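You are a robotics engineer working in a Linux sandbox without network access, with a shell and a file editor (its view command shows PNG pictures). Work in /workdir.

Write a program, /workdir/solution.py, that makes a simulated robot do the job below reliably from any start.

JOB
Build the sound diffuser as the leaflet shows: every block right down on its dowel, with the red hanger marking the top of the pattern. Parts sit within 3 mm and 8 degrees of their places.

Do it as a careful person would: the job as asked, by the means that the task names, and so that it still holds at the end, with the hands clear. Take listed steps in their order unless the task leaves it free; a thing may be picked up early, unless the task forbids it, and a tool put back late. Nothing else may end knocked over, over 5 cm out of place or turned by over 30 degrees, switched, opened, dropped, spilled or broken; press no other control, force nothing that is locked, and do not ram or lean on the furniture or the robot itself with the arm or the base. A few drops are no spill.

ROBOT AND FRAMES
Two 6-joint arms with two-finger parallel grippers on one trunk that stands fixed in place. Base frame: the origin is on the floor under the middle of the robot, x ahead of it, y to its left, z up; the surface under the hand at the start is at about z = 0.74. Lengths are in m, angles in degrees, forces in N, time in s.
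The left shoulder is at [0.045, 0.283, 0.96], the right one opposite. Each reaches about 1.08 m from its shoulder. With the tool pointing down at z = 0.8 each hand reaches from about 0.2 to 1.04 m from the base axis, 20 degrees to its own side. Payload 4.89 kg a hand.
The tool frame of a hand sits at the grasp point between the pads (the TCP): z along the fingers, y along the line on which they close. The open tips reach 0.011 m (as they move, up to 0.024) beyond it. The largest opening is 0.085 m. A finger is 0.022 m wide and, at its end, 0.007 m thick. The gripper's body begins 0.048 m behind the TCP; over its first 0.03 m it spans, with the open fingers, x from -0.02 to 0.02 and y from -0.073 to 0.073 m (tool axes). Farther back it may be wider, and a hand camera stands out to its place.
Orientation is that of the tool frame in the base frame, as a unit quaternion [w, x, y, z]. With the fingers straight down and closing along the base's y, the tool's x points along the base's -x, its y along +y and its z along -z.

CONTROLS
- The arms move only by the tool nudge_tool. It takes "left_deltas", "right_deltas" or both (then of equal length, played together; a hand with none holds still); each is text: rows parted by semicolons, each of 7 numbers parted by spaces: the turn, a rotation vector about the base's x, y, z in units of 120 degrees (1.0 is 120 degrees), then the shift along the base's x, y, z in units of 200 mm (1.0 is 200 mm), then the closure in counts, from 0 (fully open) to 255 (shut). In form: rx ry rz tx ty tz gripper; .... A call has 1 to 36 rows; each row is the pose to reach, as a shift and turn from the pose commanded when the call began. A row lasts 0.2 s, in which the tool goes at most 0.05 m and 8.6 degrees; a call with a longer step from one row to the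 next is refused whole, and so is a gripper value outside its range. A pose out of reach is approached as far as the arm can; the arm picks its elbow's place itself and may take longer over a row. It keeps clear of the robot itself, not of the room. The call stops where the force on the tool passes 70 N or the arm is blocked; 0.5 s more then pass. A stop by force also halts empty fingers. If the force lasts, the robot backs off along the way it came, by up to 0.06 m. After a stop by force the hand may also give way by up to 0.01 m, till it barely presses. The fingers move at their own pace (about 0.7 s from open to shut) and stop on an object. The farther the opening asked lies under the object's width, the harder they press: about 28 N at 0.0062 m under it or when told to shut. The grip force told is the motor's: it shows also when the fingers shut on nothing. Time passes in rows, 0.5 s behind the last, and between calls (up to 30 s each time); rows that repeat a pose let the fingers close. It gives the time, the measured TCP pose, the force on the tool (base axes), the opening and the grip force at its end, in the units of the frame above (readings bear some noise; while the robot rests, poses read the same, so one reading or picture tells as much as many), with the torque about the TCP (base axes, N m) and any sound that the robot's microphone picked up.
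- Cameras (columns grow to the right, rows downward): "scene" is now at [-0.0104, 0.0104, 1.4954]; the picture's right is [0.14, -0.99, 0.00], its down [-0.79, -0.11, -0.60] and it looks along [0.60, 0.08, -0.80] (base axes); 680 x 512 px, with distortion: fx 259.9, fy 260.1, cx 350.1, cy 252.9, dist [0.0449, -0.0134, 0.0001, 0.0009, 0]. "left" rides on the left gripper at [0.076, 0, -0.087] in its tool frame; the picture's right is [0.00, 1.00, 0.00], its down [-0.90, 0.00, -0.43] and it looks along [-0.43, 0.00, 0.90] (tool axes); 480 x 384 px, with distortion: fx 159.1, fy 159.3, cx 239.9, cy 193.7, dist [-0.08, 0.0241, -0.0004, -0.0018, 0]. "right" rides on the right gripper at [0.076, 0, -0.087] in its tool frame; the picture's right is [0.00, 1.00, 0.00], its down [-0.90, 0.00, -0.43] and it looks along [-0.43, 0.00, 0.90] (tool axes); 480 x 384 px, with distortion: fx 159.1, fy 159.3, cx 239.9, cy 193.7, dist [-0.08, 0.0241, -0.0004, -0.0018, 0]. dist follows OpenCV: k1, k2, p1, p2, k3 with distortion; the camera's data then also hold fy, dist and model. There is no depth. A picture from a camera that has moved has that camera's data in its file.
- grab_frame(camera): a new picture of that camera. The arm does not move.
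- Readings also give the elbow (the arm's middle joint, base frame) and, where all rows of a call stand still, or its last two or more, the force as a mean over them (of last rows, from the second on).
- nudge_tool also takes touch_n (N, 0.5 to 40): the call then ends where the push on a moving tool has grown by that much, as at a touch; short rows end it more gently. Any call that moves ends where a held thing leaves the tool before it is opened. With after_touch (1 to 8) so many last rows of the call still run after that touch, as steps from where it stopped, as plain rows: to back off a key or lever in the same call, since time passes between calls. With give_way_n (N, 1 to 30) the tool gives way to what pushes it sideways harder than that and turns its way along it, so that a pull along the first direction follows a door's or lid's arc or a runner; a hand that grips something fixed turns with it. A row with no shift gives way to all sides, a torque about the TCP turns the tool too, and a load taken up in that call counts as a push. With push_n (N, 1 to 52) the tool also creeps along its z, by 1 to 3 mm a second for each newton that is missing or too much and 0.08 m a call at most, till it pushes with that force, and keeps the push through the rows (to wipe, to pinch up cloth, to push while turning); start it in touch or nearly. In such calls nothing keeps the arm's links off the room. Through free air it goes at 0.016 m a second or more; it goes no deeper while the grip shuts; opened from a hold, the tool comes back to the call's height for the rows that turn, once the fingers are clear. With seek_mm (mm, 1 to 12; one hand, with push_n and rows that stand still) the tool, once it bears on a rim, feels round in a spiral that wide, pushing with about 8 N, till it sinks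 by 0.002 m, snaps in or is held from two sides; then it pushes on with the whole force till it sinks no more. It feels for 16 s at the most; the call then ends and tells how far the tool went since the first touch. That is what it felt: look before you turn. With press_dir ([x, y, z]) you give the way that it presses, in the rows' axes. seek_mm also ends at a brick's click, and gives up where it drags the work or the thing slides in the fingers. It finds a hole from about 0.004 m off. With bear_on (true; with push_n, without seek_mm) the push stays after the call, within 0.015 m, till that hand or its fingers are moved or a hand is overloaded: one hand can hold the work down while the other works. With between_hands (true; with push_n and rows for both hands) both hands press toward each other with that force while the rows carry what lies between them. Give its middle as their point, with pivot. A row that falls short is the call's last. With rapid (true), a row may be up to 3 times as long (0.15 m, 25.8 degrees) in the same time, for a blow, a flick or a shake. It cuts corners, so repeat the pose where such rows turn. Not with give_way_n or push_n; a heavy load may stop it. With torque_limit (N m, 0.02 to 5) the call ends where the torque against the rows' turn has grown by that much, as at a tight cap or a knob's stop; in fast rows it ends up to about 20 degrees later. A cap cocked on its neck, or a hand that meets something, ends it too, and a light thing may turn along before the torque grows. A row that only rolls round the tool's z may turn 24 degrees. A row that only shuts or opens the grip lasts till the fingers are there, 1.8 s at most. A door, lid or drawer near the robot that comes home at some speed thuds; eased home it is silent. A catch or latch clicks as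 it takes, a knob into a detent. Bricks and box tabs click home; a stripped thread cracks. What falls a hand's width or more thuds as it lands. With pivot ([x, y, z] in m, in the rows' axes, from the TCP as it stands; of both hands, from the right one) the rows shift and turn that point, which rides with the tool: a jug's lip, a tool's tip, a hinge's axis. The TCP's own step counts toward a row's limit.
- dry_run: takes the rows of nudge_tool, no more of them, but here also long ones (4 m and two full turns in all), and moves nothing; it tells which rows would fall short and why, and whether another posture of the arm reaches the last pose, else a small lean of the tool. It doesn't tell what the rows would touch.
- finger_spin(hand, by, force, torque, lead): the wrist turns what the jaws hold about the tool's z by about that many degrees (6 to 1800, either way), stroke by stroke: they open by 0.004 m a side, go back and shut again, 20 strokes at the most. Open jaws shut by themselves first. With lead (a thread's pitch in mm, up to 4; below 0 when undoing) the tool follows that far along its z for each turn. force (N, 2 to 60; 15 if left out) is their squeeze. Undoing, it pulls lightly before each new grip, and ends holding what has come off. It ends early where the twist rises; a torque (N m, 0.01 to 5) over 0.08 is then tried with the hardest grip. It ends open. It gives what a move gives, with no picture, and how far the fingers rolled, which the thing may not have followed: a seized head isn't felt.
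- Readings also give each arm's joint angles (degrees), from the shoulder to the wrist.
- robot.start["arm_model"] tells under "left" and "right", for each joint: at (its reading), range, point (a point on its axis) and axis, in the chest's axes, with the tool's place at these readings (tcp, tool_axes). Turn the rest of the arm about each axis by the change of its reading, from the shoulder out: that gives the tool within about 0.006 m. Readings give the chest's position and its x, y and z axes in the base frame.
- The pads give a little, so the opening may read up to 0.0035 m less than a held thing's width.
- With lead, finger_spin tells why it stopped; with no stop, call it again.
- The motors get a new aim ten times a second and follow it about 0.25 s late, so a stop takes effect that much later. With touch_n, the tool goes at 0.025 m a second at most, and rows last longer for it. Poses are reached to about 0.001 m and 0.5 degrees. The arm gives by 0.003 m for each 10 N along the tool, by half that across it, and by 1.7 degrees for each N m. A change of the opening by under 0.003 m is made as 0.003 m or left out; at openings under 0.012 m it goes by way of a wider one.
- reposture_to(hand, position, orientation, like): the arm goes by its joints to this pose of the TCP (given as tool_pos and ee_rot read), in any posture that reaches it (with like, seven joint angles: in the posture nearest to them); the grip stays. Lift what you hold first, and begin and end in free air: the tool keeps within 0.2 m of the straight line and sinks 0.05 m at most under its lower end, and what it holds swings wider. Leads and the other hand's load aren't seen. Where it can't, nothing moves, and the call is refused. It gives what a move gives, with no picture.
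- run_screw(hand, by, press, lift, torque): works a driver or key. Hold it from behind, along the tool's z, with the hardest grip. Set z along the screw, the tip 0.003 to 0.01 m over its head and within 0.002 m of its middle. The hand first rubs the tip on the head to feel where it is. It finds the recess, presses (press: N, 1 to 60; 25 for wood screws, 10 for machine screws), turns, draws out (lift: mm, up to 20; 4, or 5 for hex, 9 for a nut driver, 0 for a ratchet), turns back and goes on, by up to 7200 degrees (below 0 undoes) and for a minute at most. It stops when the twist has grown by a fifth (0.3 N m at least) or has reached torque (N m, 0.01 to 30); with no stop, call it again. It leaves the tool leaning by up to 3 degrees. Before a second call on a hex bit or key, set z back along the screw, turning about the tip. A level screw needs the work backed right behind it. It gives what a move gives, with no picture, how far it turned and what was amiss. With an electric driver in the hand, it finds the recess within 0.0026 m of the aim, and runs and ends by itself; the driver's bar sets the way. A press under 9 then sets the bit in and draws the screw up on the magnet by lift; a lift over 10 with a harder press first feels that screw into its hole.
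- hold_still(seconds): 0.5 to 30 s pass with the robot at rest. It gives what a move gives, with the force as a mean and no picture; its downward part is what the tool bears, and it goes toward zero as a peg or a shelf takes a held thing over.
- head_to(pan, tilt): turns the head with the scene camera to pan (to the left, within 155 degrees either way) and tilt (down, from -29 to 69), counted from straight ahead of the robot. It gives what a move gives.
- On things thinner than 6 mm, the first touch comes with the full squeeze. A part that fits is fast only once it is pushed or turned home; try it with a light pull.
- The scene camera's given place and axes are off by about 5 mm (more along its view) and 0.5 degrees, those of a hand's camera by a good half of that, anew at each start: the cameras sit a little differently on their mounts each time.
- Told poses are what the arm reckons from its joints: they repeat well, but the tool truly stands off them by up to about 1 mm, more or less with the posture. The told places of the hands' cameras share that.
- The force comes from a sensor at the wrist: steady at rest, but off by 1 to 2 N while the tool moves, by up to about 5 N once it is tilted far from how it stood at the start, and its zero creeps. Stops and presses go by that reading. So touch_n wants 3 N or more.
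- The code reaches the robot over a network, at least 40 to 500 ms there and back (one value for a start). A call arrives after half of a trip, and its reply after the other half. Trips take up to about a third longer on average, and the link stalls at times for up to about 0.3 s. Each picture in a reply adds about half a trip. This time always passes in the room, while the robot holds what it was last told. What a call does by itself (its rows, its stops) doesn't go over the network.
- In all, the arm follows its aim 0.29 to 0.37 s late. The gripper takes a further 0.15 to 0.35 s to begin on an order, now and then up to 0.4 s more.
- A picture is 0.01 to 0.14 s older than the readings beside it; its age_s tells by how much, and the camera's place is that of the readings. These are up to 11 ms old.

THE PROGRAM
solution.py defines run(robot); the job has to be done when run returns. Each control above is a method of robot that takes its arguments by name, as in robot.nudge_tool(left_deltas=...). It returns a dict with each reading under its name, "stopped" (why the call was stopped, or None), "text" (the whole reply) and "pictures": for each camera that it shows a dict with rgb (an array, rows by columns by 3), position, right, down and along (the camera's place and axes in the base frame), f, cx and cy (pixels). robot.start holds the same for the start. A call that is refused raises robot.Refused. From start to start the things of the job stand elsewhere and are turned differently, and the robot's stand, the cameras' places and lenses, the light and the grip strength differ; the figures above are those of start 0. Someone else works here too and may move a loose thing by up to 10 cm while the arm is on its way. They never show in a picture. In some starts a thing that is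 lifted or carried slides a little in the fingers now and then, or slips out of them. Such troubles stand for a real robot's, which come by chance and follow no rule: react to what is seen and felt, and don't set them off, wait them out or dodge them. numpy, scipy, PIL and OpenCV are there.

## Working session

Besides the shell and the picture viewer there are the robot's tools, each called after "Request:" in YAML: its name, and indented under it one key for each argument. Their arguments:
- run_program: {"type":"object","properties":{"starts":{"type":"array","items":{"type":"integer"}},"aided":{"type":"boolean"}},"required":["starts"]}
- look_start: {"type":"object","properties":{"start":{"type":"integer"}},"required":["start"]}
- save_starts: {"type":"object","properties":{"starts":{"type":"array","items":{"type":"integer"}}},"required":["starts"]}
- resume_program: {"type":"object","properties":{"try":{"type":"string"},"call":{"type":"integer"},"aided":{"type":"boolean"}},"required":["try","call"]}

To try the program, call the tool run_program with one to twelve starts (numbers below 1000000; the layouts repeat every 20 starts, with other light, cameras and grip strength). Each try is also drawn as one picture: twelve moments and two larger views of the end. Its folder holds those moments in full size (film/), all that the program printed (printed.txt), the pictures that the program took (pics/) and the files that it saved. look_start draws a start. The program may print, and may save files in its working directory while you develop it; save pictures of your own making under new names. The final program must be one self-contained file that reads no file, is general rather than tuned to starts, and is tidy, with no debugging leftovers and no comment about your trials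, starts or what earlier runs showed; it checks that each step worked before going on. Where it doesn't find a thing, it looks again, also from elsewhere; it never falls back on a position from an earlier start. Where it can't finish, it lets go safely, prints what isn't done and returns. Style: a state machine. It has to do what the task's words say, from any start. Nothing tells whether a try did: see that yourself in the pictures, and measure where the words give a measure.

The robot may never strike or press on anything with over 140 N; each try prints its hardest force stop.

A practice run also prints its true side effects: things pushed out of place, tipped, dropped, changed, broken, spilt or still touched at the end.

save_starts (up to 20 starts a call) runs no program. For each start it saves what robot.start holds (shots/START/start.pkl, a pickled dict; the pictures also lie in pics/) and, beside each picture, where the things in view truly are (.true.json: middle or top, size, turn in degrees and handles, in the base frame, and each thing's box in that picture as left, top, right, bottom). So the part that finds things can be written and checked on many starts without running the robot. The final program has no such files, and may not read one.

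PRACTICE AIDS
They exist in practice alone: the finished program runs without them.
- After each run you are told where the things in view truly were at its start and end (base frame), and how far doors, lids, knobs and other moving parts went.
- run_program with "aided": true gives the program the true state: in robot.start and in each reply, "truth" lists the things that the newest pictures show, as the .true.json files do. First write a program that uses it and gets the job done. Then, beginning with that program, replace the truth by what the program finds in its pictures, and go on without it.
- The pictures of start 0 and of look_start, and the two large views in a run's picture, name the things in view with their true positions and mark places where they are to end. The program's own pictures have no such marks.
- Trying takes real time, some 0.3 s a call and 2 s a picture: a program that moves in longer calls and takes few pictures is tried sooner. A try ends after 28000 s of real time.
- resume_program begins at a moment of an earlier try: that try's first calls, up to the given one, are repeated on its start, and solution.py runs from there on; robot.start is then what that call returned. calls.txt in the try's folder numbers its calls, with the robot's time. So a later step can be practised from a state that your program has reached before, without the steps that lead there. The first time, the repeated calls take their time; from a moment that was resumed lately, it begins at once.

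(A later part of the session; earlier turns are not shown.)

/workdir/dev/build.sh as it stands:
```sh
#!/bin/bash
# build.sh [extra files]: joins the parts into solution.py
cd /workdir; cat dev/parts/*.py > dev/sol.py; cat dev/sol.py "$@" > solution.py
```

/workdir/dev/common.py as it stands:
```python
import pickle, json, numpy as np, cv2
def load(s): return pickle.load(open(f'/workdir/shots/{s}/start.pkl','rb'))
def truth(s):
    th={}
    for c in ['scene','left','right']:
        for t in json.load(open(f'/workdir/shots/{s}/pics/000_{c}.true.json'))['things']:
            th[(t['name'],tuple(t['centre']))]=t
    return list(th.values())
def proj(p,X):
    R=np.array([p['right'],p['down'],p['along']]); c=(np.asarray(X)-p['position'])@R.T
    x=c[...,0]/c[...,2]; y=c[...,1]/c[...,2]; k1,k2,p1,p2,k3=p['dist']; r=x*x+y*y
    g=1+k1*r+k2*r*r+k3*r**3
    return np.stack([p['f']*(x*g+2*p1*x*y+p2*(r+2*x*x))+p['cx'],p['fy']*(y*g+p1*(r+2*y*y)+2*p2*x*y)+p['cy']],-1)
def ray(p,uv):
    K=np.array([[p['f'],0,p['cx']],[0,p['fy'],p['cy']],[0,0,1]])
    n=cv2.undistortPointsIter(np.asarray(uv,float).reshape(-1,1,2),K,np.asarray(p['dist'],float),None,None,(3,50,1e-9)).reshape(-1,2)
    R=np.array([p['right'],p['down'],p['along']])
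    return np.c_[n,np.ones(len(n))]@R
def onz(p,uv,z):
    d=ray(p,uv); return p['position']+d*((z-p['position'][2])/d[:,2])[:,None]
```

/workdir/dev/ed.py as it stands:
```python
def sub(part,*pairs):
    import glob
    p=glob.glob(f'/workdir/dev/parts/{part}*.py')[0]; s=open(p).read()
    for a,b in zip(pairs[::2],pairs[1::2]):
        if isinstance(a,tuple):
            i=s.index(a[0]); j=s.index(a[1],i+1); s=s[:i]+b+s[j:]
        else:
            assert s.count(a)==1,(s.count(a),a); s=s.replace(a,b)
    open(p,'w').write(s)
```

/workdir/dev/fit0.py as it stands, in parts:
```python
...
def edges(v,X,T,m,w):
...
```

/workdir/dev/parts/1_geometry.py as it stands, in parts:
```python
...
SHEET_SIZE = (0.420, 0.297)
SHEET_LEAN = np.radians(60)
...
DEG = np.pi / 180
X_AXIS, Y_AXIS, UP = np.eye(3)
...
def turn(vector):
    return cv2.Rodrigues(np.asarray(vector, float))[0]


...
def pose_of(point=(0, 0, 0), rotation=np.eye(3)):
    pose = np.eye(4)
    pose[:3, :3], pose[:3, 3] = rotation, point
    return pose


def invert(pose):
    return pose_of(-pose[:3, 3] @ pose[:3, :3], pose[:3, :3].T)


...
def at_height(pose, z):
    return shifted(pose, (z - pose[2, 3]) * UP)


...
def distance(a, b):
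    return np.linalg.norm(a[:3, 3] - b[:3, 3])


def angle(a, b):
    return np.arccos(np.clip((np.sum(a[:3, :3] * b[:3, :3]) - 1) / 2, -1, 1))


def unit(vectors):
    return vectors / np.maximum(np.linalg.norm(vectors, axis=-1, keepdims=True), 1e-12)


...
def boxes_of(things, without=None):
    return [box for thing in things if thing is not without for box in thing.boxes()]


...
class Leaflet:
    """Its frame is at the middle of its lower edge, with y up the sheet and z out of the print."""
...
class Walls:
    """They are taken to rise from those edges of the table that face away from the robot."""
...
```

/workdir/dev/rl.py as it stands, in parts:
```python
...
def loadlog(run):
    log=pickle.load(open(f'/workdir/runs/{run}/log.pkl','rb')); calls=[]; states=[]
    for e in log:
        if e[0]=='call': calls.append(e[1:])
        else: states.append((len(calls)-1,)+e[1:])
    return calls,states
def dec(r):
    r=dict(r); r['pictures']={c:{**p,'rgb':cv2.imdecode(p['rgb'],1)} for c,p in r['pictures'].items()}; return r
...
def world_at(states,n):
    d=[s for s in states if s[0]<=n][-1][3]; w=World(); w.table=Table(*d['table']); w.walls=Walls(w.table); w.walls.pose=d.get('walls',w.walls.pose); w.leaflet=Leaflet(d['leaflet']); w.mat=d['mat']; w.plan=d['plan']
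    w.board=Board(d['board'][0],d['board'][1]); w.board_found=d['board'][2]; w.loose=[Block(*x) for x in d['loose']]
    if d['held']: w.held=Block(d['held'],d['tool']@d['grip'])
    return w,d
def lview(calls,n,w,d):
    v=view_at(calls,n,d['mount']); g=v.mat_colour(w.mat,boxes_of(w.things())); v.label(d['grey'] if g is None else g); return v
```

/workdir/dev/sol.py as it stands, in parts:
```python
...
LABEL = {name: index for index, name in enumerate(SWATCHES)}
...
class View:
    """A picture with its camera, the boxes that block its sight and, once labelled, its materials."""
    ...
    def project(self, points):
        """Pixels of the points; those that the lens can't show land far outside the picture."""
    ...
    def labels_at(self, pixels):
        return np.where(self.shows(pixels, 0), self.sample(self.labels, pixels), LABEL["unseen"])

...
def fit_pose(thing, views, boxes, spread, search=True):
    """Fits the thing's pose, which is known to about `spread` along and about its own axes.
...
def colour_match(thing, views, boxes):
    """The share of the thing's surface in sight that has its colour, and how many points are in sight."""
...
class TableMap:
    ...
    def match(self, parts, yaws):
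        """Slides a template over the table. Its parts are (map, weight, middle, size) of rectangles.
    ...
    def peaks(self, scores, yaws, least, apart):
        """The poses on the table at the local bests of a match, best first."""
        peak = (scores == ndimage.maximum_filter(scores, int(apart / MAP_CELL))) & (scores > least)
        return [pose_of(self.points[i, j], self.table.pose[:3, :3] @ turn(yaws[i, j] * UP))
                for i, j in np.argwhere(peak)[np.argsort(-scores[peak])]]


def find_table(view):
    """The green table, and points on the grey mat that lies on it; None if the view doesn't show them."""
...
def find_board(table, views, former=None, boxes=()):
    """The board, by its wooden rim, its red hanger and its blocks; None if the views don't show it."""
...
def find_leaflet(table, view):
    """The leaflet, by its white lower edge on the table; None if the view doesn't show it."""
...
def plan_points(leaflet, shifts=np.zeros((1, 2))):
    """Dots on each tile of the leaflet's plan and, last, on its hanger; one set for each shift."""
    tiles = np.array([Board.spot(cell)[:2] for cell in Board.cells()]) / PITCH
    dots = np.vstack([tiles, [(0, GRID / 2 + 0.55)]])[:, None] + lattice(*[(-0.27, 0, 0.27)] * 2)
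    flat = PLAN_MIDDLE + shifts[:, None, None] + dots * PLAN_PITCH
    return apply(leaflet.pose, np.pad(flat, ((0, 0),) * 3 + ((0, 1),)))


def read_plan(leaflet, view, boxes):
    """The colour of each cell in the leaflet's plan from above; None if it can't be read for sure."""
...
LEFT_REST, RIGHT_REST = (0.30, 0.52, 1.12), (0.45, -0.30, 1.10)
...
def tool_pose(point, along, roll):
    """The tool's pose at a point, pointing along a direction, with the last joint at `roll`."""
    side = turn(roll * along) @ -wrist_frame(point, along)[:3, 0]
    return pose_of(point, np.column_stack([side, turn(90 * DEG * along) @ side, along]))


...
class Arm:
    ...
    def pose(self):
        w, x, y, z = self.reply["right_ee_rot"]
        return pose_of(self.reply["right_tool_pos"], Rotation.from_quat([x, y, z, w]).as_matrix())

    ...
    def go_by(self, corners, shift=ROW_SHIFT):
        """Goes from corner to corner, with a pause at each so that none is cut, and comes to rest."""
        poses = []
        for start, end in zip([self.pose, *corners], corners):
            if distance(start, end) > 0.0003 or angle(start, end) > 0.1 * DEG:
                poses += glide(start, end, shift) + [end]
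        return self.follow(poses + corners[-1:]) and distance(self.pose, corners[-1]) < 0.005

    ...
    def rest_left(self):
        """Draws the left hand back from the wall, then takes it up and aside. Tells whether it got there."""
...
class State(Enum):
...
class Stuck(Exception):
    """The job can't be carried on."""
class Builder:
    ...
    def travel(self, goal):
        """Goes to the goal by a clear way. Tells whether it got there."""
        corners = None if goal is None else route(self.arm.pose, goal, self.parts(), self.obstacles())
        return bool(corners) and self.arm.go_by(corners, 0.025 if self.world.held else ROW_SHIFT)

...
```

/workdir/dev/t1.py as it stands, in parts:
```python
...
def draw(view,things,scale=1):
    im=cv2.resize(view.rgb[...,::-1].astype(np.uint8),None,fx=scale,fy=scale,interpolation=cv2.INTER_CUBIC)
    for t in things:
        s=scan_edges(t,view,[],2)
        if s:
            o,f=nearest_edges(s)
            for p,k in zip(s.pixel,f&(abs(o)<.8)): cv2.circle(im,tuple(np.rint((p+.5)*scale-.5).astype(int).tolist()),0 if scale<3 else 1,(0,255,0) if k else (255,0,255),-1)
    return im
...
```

View /workdir/pics/a.png

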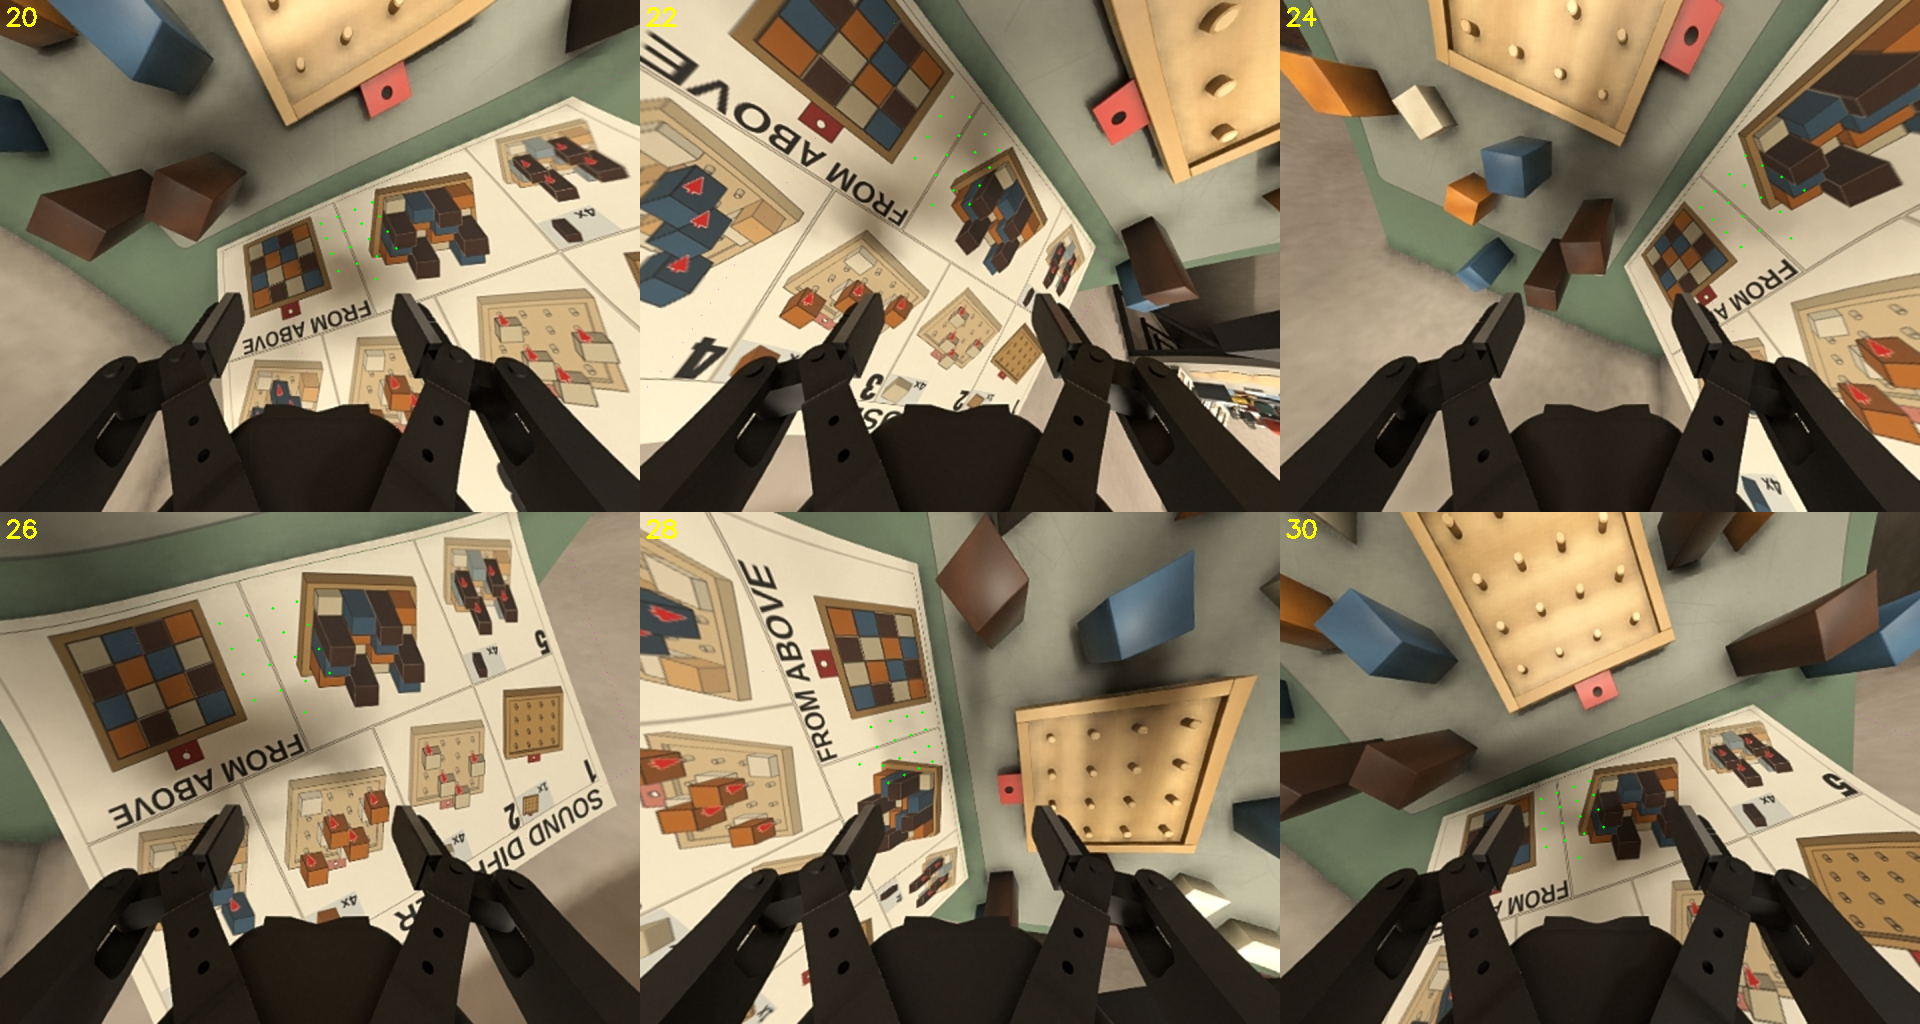

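```bash
cd /workdir/dev; cat logs.py | head -40; cat > t41.py <<'E'
from rl import *
run=sys.argv[1]; calls,states=loadlog(run)
v=View(dec(calls[3][2])['pictures']['scene']); table,mat=find_table(v); lf=find_leaflet(table,v)
im=draw(v,[lf],3)
pal=np.array([(128,128,128),(0,160,0),(90,160,220),(0,0,255),(255,255,255),(0,140,255),(255,60,0),(30,50,90),(255,0,255),(0,0,0),(0,0,0),(0,0,0)],np.uint8)
lab=cv2.resize(pal[v.labels],None,fx=3,fy=3,interpolation=0)
c=(v.project(lf.pose[:3,3])*3).astype(int); s=np.s_[max(c[1]-350,0):c[1]+250,c[0]-350:c[0]+350]
cv2.imwrite('/workdir/pics/a.png',np.hstack([im[s],lab[s]])); print(list(LABEL),lf.pose.round(3),v.grey)
E
python3 t41.py 016_start52
```

```text
import sys,time,pickle; sys.path.insert(0,'/workdir/dev')
from common import load,truth
from sol import *
from t1 import draw,PAL
def views(run):
    log=pickle.load(open(f'/workdir/runs/{run}/log.pkl','rb')); out=[]; last=None
    for tag,rep in log:
        if 'right_tool_pos' in rep: last=rep
        for c,p in (rep.get('pictures') or {}).items():
            v=View(p); v.tag=tag; v.cam=c; v.rep=last
            if c=='right':
                q=last['right_ee_rot']; v.tool=pose_of(last['right_tool_pos'],Rotation.from_quat([*q[1:],q[0]]).as_matrix())
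                v.blockers=moved(v.tool,finger_boxes(last['right_finger_gap']))
            out.append(v)
    return out
['mat', 'green', 'wood', 'red', 'white', 'orange', 'blue', 'brown', 'unseen'] [[ 0.616  0.394 -0.683  0.679]
 [-0.788  0.309 -0.532  0.195]
 [ 0.001  0.866  0.501  0.74 ]
 [ 0.     0.     0.     1.   ]] [140.5438   136.93651  122.291985]
```

View /workdir/pics/a.png

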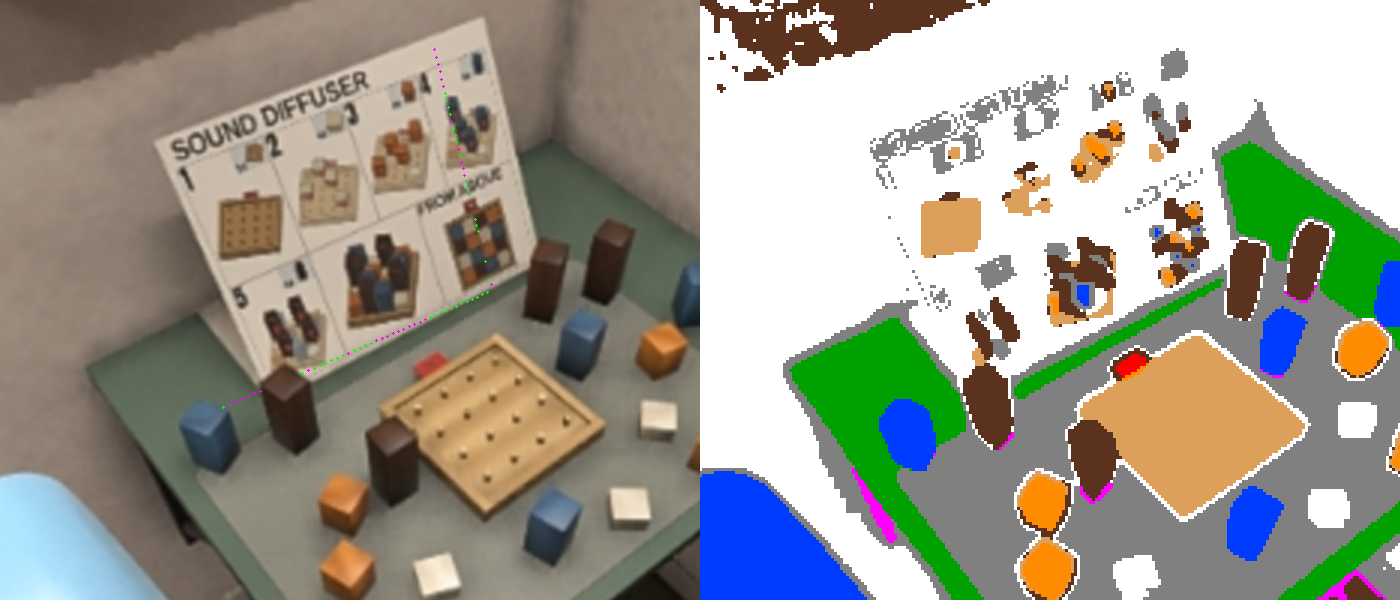

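```bash
cd /workdir/dev; cat > t42.py <<'E'
from rl import *
import os,sol
S={}
if os.path.exists('/tmp/scenes.pkl'): S=pickle.load(open('/tmp/scenes.pkl','rb'))
for run in sorted(os.listdir('../runs')):
    if run[:3]<'011' or run in S or not os.path.exists(f'../runs/{run}/log.pkl'): continue
    calls,states=loadlog(run)
    if states[0][1]!='FIND_SCENE': continue
    n=[k for k,c in enumerate(calls) if c[0]=='grab_frame'][0]
    ok=[s for s in states if s[1]=='READ_LEAFLET' and s[2]=='CHOOSE']
    cal=[k for k in range(states[0][0]+1,states[1][0]+1) if calls[k][0]=='grab_frame']
    S[run]=dict(pic=dec(calls[n][2])['pictures']['scene'],ref=ok[0][3]['leaflet'] if ok else None)
pickle.dump(S,open('/tmp/scenes.pkl','wb'))
orig=sol.fit_pose
def spy(th,*a,**k):
    p=th.pose; r=orig(th,*a,**k); T.append((p,th.pose,r)); return r
sol.fit_pose=spy
for run,s in S.items():
    v=View(s['pic']); table,mat=find_table(v); T=[]; t0=time.time(); lf=find_leaflet(table,v); ref=s['ref'] if s['ref'] is not None else lf.pose
    f=lambda p:(invert(ref)@p)[:3,3]*1e3
    T.sort(key=lambda t:-t[2][0])
    far=[t for t in T if distance(t[1],lf.pose)>.02]
    print(run,f(lf.pose).round(0),'%.1f'%(angle(ref,lf.pose)/DEG),' | '.join('%.0f>%.0f %.2f n%d'%(f(a)[0],f(b)[0],*r) for a,b,r in T[:1]+far[:1]),'%.1fs'%(time.time()-t0))
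E
python3 t42.py
```

```text
011_start15 [ 9. -0. -9.] 1.4 14>9 0.99 n134 | -197>-201 0.42 n158 1.0s
011_start16 [ -8.   8. -12.] 1.4 -4>-8 0.89 n177 | -229>-230 0.38 n150 1.0s
011_start17 [  5. -12.   7.] 1.8 1>5 0.97 n120 | -198>-199 0.28 n161 1.0s
011_start18 [  1.  -4. -15.] 1.8 9>1 0.99 n114 | -113>-112 0.39 n169 1.0s
011_start19 [-4.  0. -6.] 1.0 2>-4 1.00 n119 | -207>-209 0.34 n161 1.0s
011_start8 [ 8. -9. -9.] 0.9 23>8 0.97 n118 | -198>-203 0.48 n154 1.0s
012_start23 [-5. -8. -4.] 0.9 -5>-5 0.96 n120 | -212>-213 0.47 n159 1.0s
012_start24 [-3.  4. -9.] 1.2 4>-3 0.97 n152 | 76>74 0.34 n117 1.0s
012_start26 [-5.  3. -3.] 1.6 4>-5 0.99 n143 | 232>242 0.16 n163 1.0s
012_start27 [  5. -10.  -2.] 3.6 0>5 0.82 n123 | 129>127 0.30 n163 1.0s
012_start28 [-18.  -1.  -3.] 0.5 -16>-18 0.97 n126 | 48>50 0.63 n113 1.0s
012_start29 [ 3. -3.  0.] 1.0 4>3 0.88 n177 | 99>114 0.53 n160 1.0s
013_start30 [ -2.  -2. -19.] 0.3 -8>-2 0.84 n177 | 6>2 0.28 n149 1.0s
013_start31 [ 8. -3. -4.] 0.8 17>8 0.99 n119 | -184>-187 0.42 n159 1.0s
013_start32 [10.  0. -6.] 1.2 8>10 0.98 n123 | 64>77 0.55 n119 1.0s
013_start33 [ -5.  -5. -10.] 1.2 -13>-5 1.00 n114 | -155>-153 0.39 n155 1.0s
013_start34 [-11.  -6.   2.] 0.7 -1>-11 0.87 n171 | 188>187 0.35 n160 1.0s
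013_start35 [  5. -10.  -3.] 1.5 8>5 0.86 n168 | -204>-206 0.34 n154 1.0s
013_start48 [ -1.   1. -11.] 0.3 5>-1 0.92 n157 | 69>67 0.54 n112 1.0s
015_start40 [ 12.  -4. -10.] 0.6 8>12 0.93 n122 | 160>155 0.35 n110 0.9s
015_start41 [ 9. -0. -6.] 1.2 13>9 0.89 n169 | 160>158 0.36 n166 1.0s
015_start42 [ 6. -3. -6.] 2.1 32>6 0.71 n114 | -44>-47 0.58 n111 1.0s
015_start43 [  5.   7. -24.] 1.2 11>5 0.95 n120 | -202>-202 0.49 n160 1.0s
015_start44 [ -2.  -3. -13.] 0.8 -0>-2 0.86 n174 | 68>78 0.49 n155 1.0s
015_start45 [-4.  1. -5.] 1.4 2>-4 0.99 n123 | -222>-222 0.38 n149 1.0s
015_start46 [  0. -12.  -1.] 0.6 5>0 0.99 n149 | 233>245 0.17 n162 1.0s
015_start47 [  2.  -6. -10.] 1.1 5>2 0.98 n111 | 93>110 0.58 n106 1.0s
015_start49 [  6.   3. -15.] 0.7 4>6 0.90 n137 | 116>109 0.67 n113 1.0s
015_start50 [  9. -13.   5.] 1.3 14>9 0.81 n126 | -179>-179 0.40 n156 1.0s
015_start51 [ 29.   0. -19.] 0.3 27>29 0.93 n119 | -178>-177 0.42 n161 1.0s
015_start68 [ 11.  -5. -12.] 1.4 33>11 0.97 n120 | 85>81 0.59 n112 1.0s
016_start52 [0. 0. 0.] 0.0 -7>0 0.57 n70 | 133>126 0.54 n114 1.0s
016_start53 [  3.   2. -23.] 2.6 -10>3 0.99 n116 | 149>148 0.25 n165 1.0s
016_start54 [  3.  -5. -16.] 1.1 12>3 0.87 n171 | 206>207 0.35 n155 1.0s
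016_start55 [ 6. -4. -9.] 1.0 14>6 0.98 n142 | -203>-206 0.41 n157 1.0s
016_start56 [12.  6. -6.] 1.5 18>12 0.87 n173 | -208>-208 0.33 n150 1.0s
016_start57 [-8. -7.  2.] 0.6 -8>-8 0.95 n120 | -208>-211 0.43 n155 1.0s
016_start58 [  3.   0. -13.] 0.7 15>3 0.98 n122 | 164>160 0.32 n159 1.0s
016_start59 [12. -1. -9.] 0.6 15>12 0.99 n119 | 123>123 0.44 n119 1.0s
```

```bash
cd /workdir/dev; python3 - <<'E'
from ed import sub
sub('1','across, up, back = SHEET_SIZE[0] * X_AXIS, SHEET_SIZE[1] * Y_AXIS, -0.1 * UP','across, up, back = SHEET_SIZE[0] * X_AXIS, SHEET_SIZE[1] * Y_AXIS, -UP')
sub('3',('''    best = None
    for pose in grid.peaks(*grid.match(parts, away''','''def plan_points'''),'''    poses = grid.peaks(*grid.match(parts, away + np.arange(-90, 90, 2) * DEG), 0.35, 0.1)[:2]
    best, most = None, 0.65
    for pose, slide in itertools.product(poses, np.linspace(-0.09, 0.09, 13)):
        leaflet = Leaflet(pose @ pose_of(slide * X_AXIS, turn(SHEET_LEAN * X_AXIS)))
        support, count = fit_pose(leaflet, [view], [], [0.008, 0.003, 0.004, DEG, 0.5 * DEG, 0.7 * DEG])
        if count >= 100 and support > most:
            best, most = leaflet, support
    return best


''','''    """The leaflet, by its white lower edge on the table; None if the view doesn't show it."""''','''    """The leaflet, by its white lower edge and then by its outline; None if the view doesn't show it."""''')
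E
./build.sh dev/rec.py; python3 t42.py
```

```text
011_start15 [ 23.   5. -22.] 0.4 44>23 0.87 n166 | -16>9 0.87 n168 1.4s
011_start16 [ -8.   8. -12.] 1.4 -19>-8 0.89 n177 | -79>-88 0.56 n168 1.4s
011_start17 [ 2. -8. 14.] 1.0 -14>2 0.98 n172 | 91>108 0.63 n178 1.4s
011_start18 [  2.   4. -17.] 2.0 -21>2 0.93 n168 | -51>-37 0.60 n166 1.4s
011_start19 [-4.  1. -4.] 0.8 17>-4 0.88 n172 | -43>-40 0.56 n169 1.4s
011_start8 [ 4. -4. -0.] 1.7 -7>4 0.99 n170 | 38>38 0.72 n156 1.4s
012_start23 [-5. -2. -4.] 1.1 -20>-5 0.77 n171 | 54>60 0.63 n166 1.4s
012_start24 [ 10.  10. -22.] 0.6 19>10 0.91 n177 | -14>-6 0.76 n172 1.4s
012_start26 [  8.   8. -16.] 0.8 19>8 0.92 n168 | 49>47 0.68 n156 1.3s
012_start27 [  4. -13.  -2.] 3.5 0>4 0.93 n161 | -90>-103 0.67 n158 1.3s
012_start28 [ -4.   4. -16.] 1.7 14>-4 0.94 n170 | -46>-19 0.85 n171 1.4s
012_start29 [-1.  3. 14.] 1.0 -11>-1 1.00 n178 | 34>17 0.89 n174 1.4s
013_start30 [-17.  -0.   6.] 1.1 -23>-17 0.99 n178 | -8>2 0.89 n175 1.3s
013_start31 [ 22.   3. -17.] 0.7 17>22 0.93 n169 | -13>8 0.86 n171 1.3s
013_start32 [10.  0. -6.] 1.3 4>10 0.86 n170 | -26>-23 0.56 n166 1.4s
013_start33 [ -5.   1. -13.] 1.7 -13>-5 0.87 n172 | -102>-109 0.54 n162 1.4s
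013_start34 [-12.  -6.   3.] 0.6 -31>-12 0.87 n171 | 29>6 0.86 n173 1.4s
013_start35 [  5. -10.  -2.] 1.5 -7>5 0.86 n168 | 38>19 0.82 n167 1.3s
013_start48 [ -1.   1. -11.] 0.3 24>-1 0.86 n169 | 35>32 0.58 n151 1.4s
015_start40 [ 14.   5. -14.] 1.0 8>14 0.88 n176 | 98>112 0.63 n164 1.3s
015_start41 [ 23.   5. -18.] 0.1 43>23 0.91 n172 | -17>8 0.88 n171 1.3s
015_start42 [-10.  -5.   5.] 2.9 -13>-10 0.88 n166 | -59>-54 0.67 n163 1.3s
015_start43 [  4.   9. -21.] 1.0 -19>4 0.94 n121 | 26>18 0.88 n171 1.3s
015_start44 [ -3.  -3. -12.] 0.9 -30>-3 0.87 n173 | 90>101 0.66 n163 1.3s
015_start45 [  9.   7. -17.] 0.3 17>9 0.88 n168 | -43>-39 0.57 n165 1.3s
015_start46 [-4. -5. 12.] 1.1 -25>-4 1.00 n170 | 35>14 0.90 n168 1.3s
015_start47 [  3.  -7. -11.] 1.1 -10>3 0.86 n163 | 50>64 0.69 n157 1.3s
015_start49 [  5.  14. -12.] 1.2 4>5 0.91 n176 | 34>20 0.65 n176 1.3s
015_start50 [  1. -10.  13.] 0.8 -16>1 0.99 n178 | 44>18 0.67 n178 1.3s
015_start51 [ 32.   9. -24.] 0.5 57>32 0.91 n170 | -3>16 0.85 n172 1.3s
015_start68 [ 26.   1. -25.] 0.1 48>26 0.86 n170 | 18>11 0.85 n172 1.3s
016_start52 [0. 0. 0.] 0.0 -16>0 0.73 n169 | 119>110 0.67 n172 1.3s
016_start53 [  2.   5. -21.] 2.4 -10>2 0.80 n168 | -40>-31 0.42 n158 1.3s
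016_start54 [  2.  -4. -15.] 1.1 -18>2 0.87 n171 | -48>-35 0.58 n168 1.3s
016_start55 [ 6. -4. -8.] 1.0 -16>6 0.86 n168 | -31>-26 0.56 n172 1.3s
016_start56 [12.  6. -6.] 1.5 3>12 0.87 n173 | -27>-23 0.55 n168 1.4s
016_start57 [-9. -6.  5.] 0.7 -23>-9 0.83 n172 | -53>-48 0.54 n166 1.3s
016_start58 [  5.   7. -18.] 1.4 15>5 0.93 n167 | -30>-30 0.57 n167 1.3s
016_start59 [8. 3. 1.] 0.6 -15>8 1.00 n171 | 45>27 0.91 n169 1.4s
```

```bash
cd /workdir/dev; cat > t43.py <<'E'
from rl import *
import os,sol
S=pickle.load(open('/tmp/scenes.pkl','rb'))
def cands(poses,views,spread):
    out=[]
    for pose,slide in itertools.product(poses,np.linspace(-.09,.09,13)):
        l=Leaflet(pose@pose_of(slide*X_AXIS)); s,c=fit_pose(l,views,[],spread); m=colour_match(l,views,[])[0]; out.append((s*m,s,m,c,l.pose))
    return sorted(out,key=lambda o:-o[0])
for run,s in S.items():
    calls,states=loadlog(run); w,d=world_at(states,states[1][0])
    views=[lview(calls,k,w,d) for k in range(states[0][0]+1,states[1][0]+1) if calls[k][0]=='grab_frame']
    v=View(s['pic']); table,mat=find_table(v); lf=find_leaflet(table,v); ref=s['ref'] if s['ref'] is not None else lf.pose
    f=lambda p:(invert(ref)@p)[:3,3]*1e3
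    line=run[-7:]
    for vs,sp in (([v],[0.008, 0.003, 0.004, DEG, 0.5 * DEG, 0.7 * DEG]),(views,[0.008, 0.012, 0.012, DEG, DEG, 1.5 * DEG])):
        t0=time.time(); C=cands([lf.pose],vs,sp); far=[c for c in C if abs(f(c[4])[0]-f(C[0][4])[0])>(30 if len(vs)==1 else 15)]
        line+=' || '+' | '.join('%s %.2f=%.2f*%.2f n%d'%(f(c[4]).round(0).astype(int) if k==0 else int(f(c[4])[0]),*c[:4]) for k,c in enumerate(C[:1]+far[:1]))
    print(line)
E
OMP_NUM_THREADS=1 python3 t43.py
```

```text
start15 || [ 25   5 -24] 0.65=0.89*0.73 n165 | -16 0.43=0.62*0.70 n170 || [-2  0  0] 0.82=0.99*0.82 n199 | 107 0.78=0.93*0.83 n162
start16 || [ -7   8 -13] 0.75=0.89*0.85 n177 | 101 0.37=0.50*0.74 n176 || [1 1 0] 0.88=0.94*0.94 n265 | 78 0.62=0.76*0.81 n223
start17 || [ 1 -8 19] 0.68=0.98*0.69 n172 | 106 0.44=0.61*0.73 n178 || [-1  2  4] 0.94=0.99*0.95 n215 | 78 0.81=0.89*0.90 n179
start18 || [  1   4 -16] 0.64=0.93*0.69 n168 | 110 0.38=0.57*0.67 n167 || [ 0  0 -1] 0.94=0.99*0.95 n201 | 35 0.88=0.94*0.93 n166
start19 || [-5  1 -4] 0.79=0.88*0.89 n172 | -44 0.38=0.53*0.70 n169 || [ 1  1 -2] 0.89=0.99*0.90 n185 | 32 0.66=0.84*0.79 n182
_start8 || [ 3 -4  2] 0.74=0.98*0.75 n170 | 108 0.47=0.64*0.74 n171 || [0 0 0] 0.88=1.00*0.88 n210 | 48 0.75=0.85*0.88 n203
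start23 || [-4 -8 -5] 0.72=0.84*0.85 n172 | 96 0.48=0.62*0.76 n162 || [0 1 0] 0.85=0.98*0.87 n248 | -38 0.55=0.75*0.73 n237
start24 || [ -2  11 -15] 0.75=0.90*0.83 n178 | 107 0.46=0.64*0.72 n169 || [107  -1  -2] 0.75=0.91*0.82 n170 | 8 0.74=0.88*0.84 n251
start26 || [  8   8 -16] 0.68=0.92*0.74 n168 | 47 0.43=0.66*0.65 n156 || [-9  6  2] 0.61=0.83*0.74 n203 | -42 0.37=0.65*0.57 n185
start27 || [ -6 -12   2] 0.72=0.99*0.72 n162 | 99 0.47=0.66*0.72 n157 || [ 8 -1 -2] 0.69=0.95*0.73 n186 | 34 0.55=0.86*0.64 n160
start28 || [-17   5 -11] 0.74=0.91*0.81 n171 | 93 0.46=0.63*0.74 n171 || [0 0 0] 0.87=1.00*0.87 n196 | 19 0.83=0.94*0.88 n180
start29 || [-1  3 16] 0.74=1.00*0.74 n178 | 104 0.45=0.64*0.70 n171 || [-1  4  4] 0.96=1.00*0.96 n258 | 80 0.74=0.85*0.87 n192
start30 || [-18   0   8] 0.43=0.99*0.44 n178 | 88 0.36=0.65*0.55 n174 || [-20   1   0] 0.96=1.00*0.97 n236 | 65 0.80=0.86*0.92 n184
start31 || [ 22   3 -18] 0.60=0.93*0.65 n168 | 119 0.39=0.61*0.65 n170 || [ 6  0 -3] 0.71=1.00*0.71 n181 | 107 0.56=0.81*0.69 n191
start32 || [11  0 -6] 0.76=0.86*0.89 n170 | 117 0.43=0.52*0.83 n170 || [ 2 -1  1] 0.86=1.00*0.86 n215 | 88 0.76=0.87*0.87 n175
start33 || [  3   1 -19] 0.69=0.88*0.78 n169 | 104 0.36=0.51*0.71 n178 || [0 0 0] 0.87=1.00*0.87 n200 | 83 0.82=0.88*0.93 n189
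start34 || [-10  -6   2] 0.69=0.88*0.79 n170 | -49 0.39=0.58*0.66 n166 || [-23   1  -1] 0.80=0.98*0.81 n165 | 88 0.65=0.84*0.78 n176Traceback (most recent call last):
  File "/workdir/dev/t43.py", line 10, in <module>
    calls,states=loadlog(run); w,d=world_at(states,states[1][0])
                                   ~~~~~~~~^^^^^^^^^^^^^^^^^^^^^
  File "/workdir/dev/rl.py", line 28, in world_at
    d=[s for s in states if s[0]<=n][-1][3]; w=World(); w.table=Table(*d['table']); w.walls=Walls(w.table); w.walls.pose=d.get('walls',w.walls.pose); w.leaflet=Leaflet(d['leaflet']); w.mat=d['mat']; w.plan=d['plan']
                                                                ~~~~~^^^^^^^^^^^^^
TypeError: sol.Table() argument after * must be an iterable, not NoneType
```

```bash
cd /workdir/dev; cat > t43.py <<'E'
from rl import *
import os,sol
S=pickle.load(open('/tmp/scenes.pkl','rb'))
V={}
for run,s in S.items():
    v=View(s['pic']); table,mat=find_table(v); lf=find_leaflet(table,v); ref=s['ref'] if s['ref'] is not None else lf.pose
    C=[]
    for slide in np.linspace(-.135,.135,19):
        l=Leaflet(lf.pose@pose_of(slide*X_AXIS)); sup,c=fit_pose(l,[v],[],[0.008, 0.003, 0.004, DEG, 0.5 * DEG, 0.7 * DEG]); r=[sup]
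        for inset in (.006,.012,.02):
            l.skin=l.edges.point+inset*unit(l.edges.span_a); r.append(colour_match(l,[v],[])[0])
        dark=np.mean(v.labels_at(v.project(plan_points(l)[0,:-1]))!=LABEL['white'])
        C.append(((invert(ref)@l.pose)[0,3]*1e3,*r,dark))
    C=np.array(C); line=run[-7:]
    for m in (C[:,1]*C[:,2],C[:,1]*C[:,3],C[:,1]*C[:,5],C[:,1]*C[:,2]*C[:,5]):
        b=m.argmax(); far=np.abs(C[:,0]-C[b,0])>30; line+=' | %4.0f %.2f %.2f'%(C[b,0],m[b],m[far].max())
    print(line)
E
OMP_NUM_THREADS=1 python3 t43.py
```

```text
start15 |   23 0.75 0.48 |   25 0.65 0.43 |   25 0.69 0.47 |   23 0.58 0.36
start16 |   -7 0.86 0.42 |   -7 0.75 0.41 |   -7 0.71 0.44 |   -7 0.69 0.35
start17 |    1 0.52 0.40 |    1 0.68 0.46 |    1 0.73 0.64 |  112 0.40 0.39
start18 |    1 0.79 0.46 |    1 0.64 0.41 |    2 0.76 0.53 |    2 0.64 0.38
start19 |   -5 0.75 0.46 |   -5 0.79 0.40 |   -5 0.69 0.54 |   -5 0.59 0.42
_start8 |    2 0.83 0.54 |    3 0.74 0.51 |    2 0.76 0.59 |    2 0.65 0.47
start23 |   -6 0.72 0.47 |   -4 0.72 0.48 |   -4 0.67 0.53 |   -5 0.57 0.40
start24 |   -2 0.86 0.51 |   -2 0.75 0.48 |   -2 0.73 0.57 |   -2 0.69 0.38
start26 |    9 0.77 0.47 |    8 0.68 0.43 |    8 0.72 0.47 |    9 0.59 0.32
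start27 |   -7 0.56 0.41 |   -6 0.72 0.47 |   -7 0.83 0.52 |   -7 0.46 0.32
start28 |  -17 0.84 0.54 |  -17 0.74 0.50 |   -4 0.73 0.53 |  -17 0.64 0.38
start29 |   -1 0.69 0.45 |   -1 0.74 0.46 |   -1 0.77 0.61 |   -1 0.53 0.42
start30 |   93 0.28 0.26 |  -18 0.43 0.36 |  -18 0.75 0.64 |   93 0.27 0.17
start31 |   22 0.65 0.43 |   22 0.60 0.39 |   23 0.71 0.53 |   23 0.49 0.35
start32 |   10 0.75 0.46 |   11 0.76 0.47 |   10 0.70 0.49 |   10 0.61 0.41
start33 |   -4 0.77 0.40 |    3 0.69 0.36 |   -4 0.72 0.47 |   -4 0.64 0.36
start34 |  -11 0.50 0.33 |  -10 0.69 0.39 |  -11 0.69 0.48 |  -11 0.39 0.31
start35 |    5 0.76 0.42 |    5 0.77 0.42 |    5 0.69 0.45 |    5 0.61 0.33
start48 |   -1 0.73 0.44 |   -1 0.70 0.45 |   -1 0.67 0.45 |   -1 0.57 0.37
start40 |   14 0.72 0.50 |   16 0.66 0.47 |   16 0.67 0.51 |   14 0.54 0.39
start41 |   23 0.79 0.50 |   23 0.72 0.46 |   23 0.71 0.55 |   11 0.61 0.39
start42 |  -13 0.91 0.53 |  -14 0.88 0.50 |  -14 0.74 0.54 |  -14 0.67 0.43
start43 |    3 0.61 0.34 |    3 0.66 0.37 |    3 0.67 0.46 |    3 0.48 0.29
start44 |   -3 0.67 0.38 |   -3 0.71 0.41 |   -3 0.71 0.49 |   -3 0.55 0.33
start45 |    9 0.74 0.43 |    9 0.63 0.39 |    9 0.67 0.47 |    9 0.56 0.32
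start46 |   -5 0.75 0.40 |   -5 0.75 0.43 |   -5 0.76 0.53 |   -5 0.57 0.34
start47 |    3 0.68 0.47 |    4 0.75 0.49 |    3 0.73 0.52 |    3 0.58 0.42
start49 |    5 0.73 0.48 |    5 0.65 0.46 |    5 0.68 0.48 |    5 0.55 0.36
start50 |    0 0.64 0.35 |    1 0.80 0.47 |    0 0.76 0.59 |    0 0.49 0.33
start51 |   31 0.83 0.50 |   32 0.73 0.46 |   31 0.70 0.48 |   31 0.65 0.37
start68 |   26 0.68 0.49 |   26 0.59 0.43 |   26 0.67 0.44 |   26 0.54 0.34
start52 |   -3 0.64 0.44 |   -3 0.76 0.50 |   -3 0.75 0.64 |   -3 0.48 0.43
start53 |    1 0.66 0.35 |    2 0.66 0.36 |    1 0.67 0.47 |    1 0.52 0.33
start54 |    2 0.70 0.46 |    3 0.75 0.48 |    2 0.67 0.54 |    2 0.54 0.43
start55 |    6 0.52 0.42 |    6 0.68 0.46 |    6 0.67 0.60 |    6 0.41 0.38
start56 |   11 0.74 0.38 |   11 0.77 0.40 |   11 0.69 0.42 |   11 0.60 0.31
start57 |   -9 0.61 0.35 |   -9 0.69 0.39 |   -9 0.65 0.47 |   -9 0.48 0.32
start58 |    5 0.87 0.46 |    5 0.76 0.42 |    5 0.77 0.46 |    5 0.72 0.37
start59 |    7 0.96 0.51 |    7 0.92 0.49 |    7 0.78 0.56 |    7 0.75 0.44
```

```bash
cd /workdir/dev; python3 - <<'E'
from ed import sub
sub('3','best, most = None, 0.65','best, most = None, 0.35',
'''        if count >= 100 and support > most:
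            best, most = leaflet, support
''','''        merit = support ** 2 * colour_match(leaflet, [view], [])[0]
        if count >= 100 and merit > most:
            best, most = leaflet, merit
''','np.arange(-0.02, 0.0201, 0.001)','np.arange(-0.03, 0.0301, 0.001)')
sub('4','''def roll_of(tool):''','''def rest_pose():
    return tool_pose(np.array(RIGHT_REST), -UP, 0)


def roll_of(tool):''')
sub('6','''        """Counts an attempt at something, and gives up after too many."""
        self.attempts[what] += 1
        if self.attempts[what] > limit:
            raise Stuck(f"could not {what}")
''','''        """Counts an attempt at something and returns its number; gives up after too many."""
        self.attempts[what] += 1
        if self.attempts[what] > limit:
            raise Stuck(f"could not {what}")
        return self.attempts[what]
''',
('''        self.count("find the table, the board and the leaflet", 6)''','''    def calibrate'''),
'''        if self.count("find the table, the board and the leaflet", 10) > 1:
            self.robot.head_to(pan=self.random.uniform(-25, 25), tilt=self.random.uniform(35, 60))
        if not (arm.rest_left() and arm.go_by([at_height(arm.pose, max(arm.pose[2, 3], RIGHT_REST[2])), rest_pose()])):
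            return State.FIND_SCENE
        view = View(self.robot.grab_frame(camera="scene")["pictures"]["scene"])
        found = find_table(view)
        if not found:
            return State.FIND_SCENE
        world.table, world.mat = found
        world.walls = Walls(world.table)
        world.board, world.leaflet = find_board(world.table, [view]), find_leaflet(world.table, view)
        world.board_found = bool(world.board and world.leaflet)
        return State.CALIBRATE if world.board_found else State.FIND_SCENE

''',
'''        self.count("read the leaflet", 8)
''','''        if self.count("read the leaflet", 15) % 4 == 0 and self.travel(rest_pose()):
            return State.FIND_SCENE
''',
'''self.travel(tool_pose(np.array(RIGHT_REST), -UP, 0))):''','''self.travel(rest_pose())):''',
'''self.count("calibrate the hand's camera on the board", 4)''','''self.count("calibrate the hand's camera on the board", 6)''',
'''        if not (arm.rest_left() and arm.go_by([at_height(arm.pose, max(arm.pose[2, 3], RIGHT_REST[2])), rest_pose()])):
''','''        lifted = at_height(arm.pose, max(arm.pose[2, 3], RIGHT_REST[2]))
        if not (arm.rest_left() and arm.go_by([lifted, rest_pose()])):
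''')
E
./build.sh dev/rec.py; python3 t42.py | awk '{print $1,$2,$3,$4,$5,$6}' | paste - - - 
```

```text
011_start15 [ 9. 0. -8.] 1.4	011_start16 [ -8. 8. -12.] 1.4	011_start17 [ 2. -8. 14.] 1.0
011_start18 [ 2. 4. -17.] 2.0	011_start19 [-5. 1. -4.] 0.8 17>-4	011_start8 [ 4. -4. -0.] 1.7
012_start23 [-5. -2. -4.] 1.1 -20>-5	012_start24 [ -1. 10. -16.] 2.0	012_start26 [ 8. 8. -16.] 0.8
012_start27 [ 4. -13. -2.] 3.5	012_start28 [ -4. 4. -16.] 1.7	012_start29 [-1. 3. 14.] 1.0 -11>-1
013_start30 [-17. -0. 6.] 1.1 -23>-17	013_start31 [ 22. 3. -17.] 0.7	013_start32 [11. -0. -6.] 1.3 4>10
013_start33 [ -4. 1. -14.] 1.7	013_start34 [-11. -6. 2.] 0.7 -31>-12	013_start35 [ 5. -10. -2.] 1.5
013_start48 [ -1. 1. -11.] 0.3	015_start40 [ 0. -0. -0.] 2.3	015_start41 [ 9. -0. -6.] 1.2
015_start42 [-10. -5. 5.] 2.9 -13>-10	015_start43 [ 4. 9. -21.] 1.0	015_start44 [ -3. -3. -12.] 0.9
015_start45 [-4. 1. -5.] 1.3 17>9	015_start46 [-3. -5. 9.] 0.8 -25>-4	015_start47 [ 3. -7. -11.] 1.1
015_start49 [ 5. 14. -12.] 1.2	015_start50 [ 1. -10. 13.] 0.8	015_start51 [ 32. 9. -24.] 0.5
015_start68 [ 11. -5. -12.] 1.4	016_start52 [0. 0. 0.] 0.0 -17>-1	016_start53 [ 2. 5. -21.] 2.4
016_start54 [ 3. -5. -16.] 1.1	016_start55 [ 6. -4. -8.] 1.0	016_start56 [12. 6. -6.] 1.5 3>12
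016_start57 [-9. -6. 4.] 0.8 -23>-9	016_start58 [ 5. 7. -18.] 1.4	016_start59 [8. 3. 1.] 0.6 -15>8
```

```bash
cd /workdir/dev; cat > t44.py <<'E'
from rl import *
S=pickle.load(open('/tmp/scenes.pkl','rb')); out=[]
for run,s in S.items():
    calls,states=loadlog(run)
    if states[1][1]!='CALIBRATE': continue
    w,d=world_at(states,states[1][0])
    views=[lview(calls,k,w,d) for k in range(states[0][0]+1,states[1][0]+1) if calls[k][0]=='grab_frame']
    v=View(s['pic']); table,mat=find_table(v); lf=find_leaflet(table,v); ref=s['ref'] if s['ref'] is not None else lf.pose
    f=lambda p:(invert(ref)@p)[:3,3]*1e3
    sup,c=fit_pose(lf,views,[],[0.012, 0.012, 0.012, DEG, DEG, 1.5 * DEG]); line='%s %s %.2f'%(run[-2:],f(lf.pose).round(0).astype(int),sup)
    for st in [t for t in states if t[1]=='READ_LEAFLET'][:2]:
        w,d=world_at(states,st[0]); v=lview(calls,st[0],w,d)
        fit_pose(lf,[v],boxes_of(w.loose),[0.004, 0.004, 0.004, *[0.5 * DEG] * 3]); p=read_plan(lf,v,boxes_of(w.loose))
        line+=' '+(''.join(c[1] for c in p.values()) if p else 'NONE')
    out.append(line)
for i in range(0,len(out),2): print('   |   '.join(out[i:i+2]))
E
OMP_NUM_THREADS=1 python3 t44.py
```

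```text
15 [-2  0  0] 0.99 NONE lhrrrrhlhlrrrrlh   |   16 [1 1 0] 0.94 lhrrrrhlhlrrrrlh
17 [-1  2  4] 0.99 lhrrrrhlhlrrrrlh   |   18 [ 0  0 -1] 0.99 lhrrrrhlhlrrrrlh
19 [ 1  1 -2] 0.99 lhrrrrhlhlrrrrlh   |   t8 [0 0 0] 1.00 lhrrrrhlhlrrrrlh
23 [0 1 0] 0.98 lhrrrrhlhlrrrrlh   |   24 [ 4 -2 -4] 0.95 lhrrrrhlhlrrrrlh
26 [-1  5  0] 0.83 lhrrrrhlhlrrrrlh   |   27 [-1  0 -1] 0.92 lhrrrrhlhlrrrrlh lhrrrrhlhlrrrrlh
28 [0 0 0] 1.00 lhrrrrhlhlrrrrlh   |   29 [-6  3  2] 0.94 lhrrrrhlhlrrrrlh
30 [-20   1   0] 1.00 lhrrrrhlhlrrrrlh   |   31 [30  0 -2] 0.86 lhrrrrhlhlrrrrlh
32 [ 2 -1  1] 1.00 lhrrrrhlhlrrrrlh   |   33 [1 0 0] 1.00 lhrrrrhlhlrrrrlh
34 [ 0  1 -1] 0.85 lhrrrrhlhlrrrrlh   |   48 [-1  0 -1] 1.00 lhrrrrhlhlrrrrlh
40 [-3  3  2] 0.99 lhrrrrhlhlrrrrlh   |   41 [12  0  0] 0.85 lhrrrrhlhlrrrrlh
42 [-6 -3  6] 1.00 lhrrrrhlhlrrrrlh   |   43 [ 1  5 -6] 0.83 lhrrrrhlhlrrrrlh
44 [0 0 0] 0.99 lhrrrrhlhlrrrrlh   |   45 [0 0 0] 1.00 lhrrrrhlhlrrrrlh
46 [0 0 1] 0.98 lhrrrrhlhlrrrrlh   |   47 [-1  0 -2] 0.98 NONE lhrrrrhlhlrrrrlh
49 [ 1  4 -1] 0.82 lhrrrrhlhlrrrrlh   |   50 [-5 -4  4] 0.98 lhrrrrhlhlrrrrlh
51 [ 9  6 -7] 0.75 lhrrrrhlhlrrrrlh   |   68 [ 0  1 -1] 0.88 lhrrrrhlhlrrrrlh
52 [-2  0 11] 1.00 lhrrrrhlhlrrrrlh NONE   |   53 [0 0 0] 0.85 lhrrrrhlhlrrrrlh
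54 [-1  1 -1] 0.90 lhrrrrhlhlrrrrlh   |   55 [1 0 0] 0.99 lhrrrrhlhlrrrrlh
56 [1 0 0] 1.00 lhrrrrhlhlrrrrlh   |   57 [-1  0  0] 0.99 lhrrrrhlhlrrrrlh
58 [-1  9  0] 0.84 lhrrrrhlhlrrrrlh   |   59 [0 0 0] 0.99 lhrrrrhlhlrrrrlh
```

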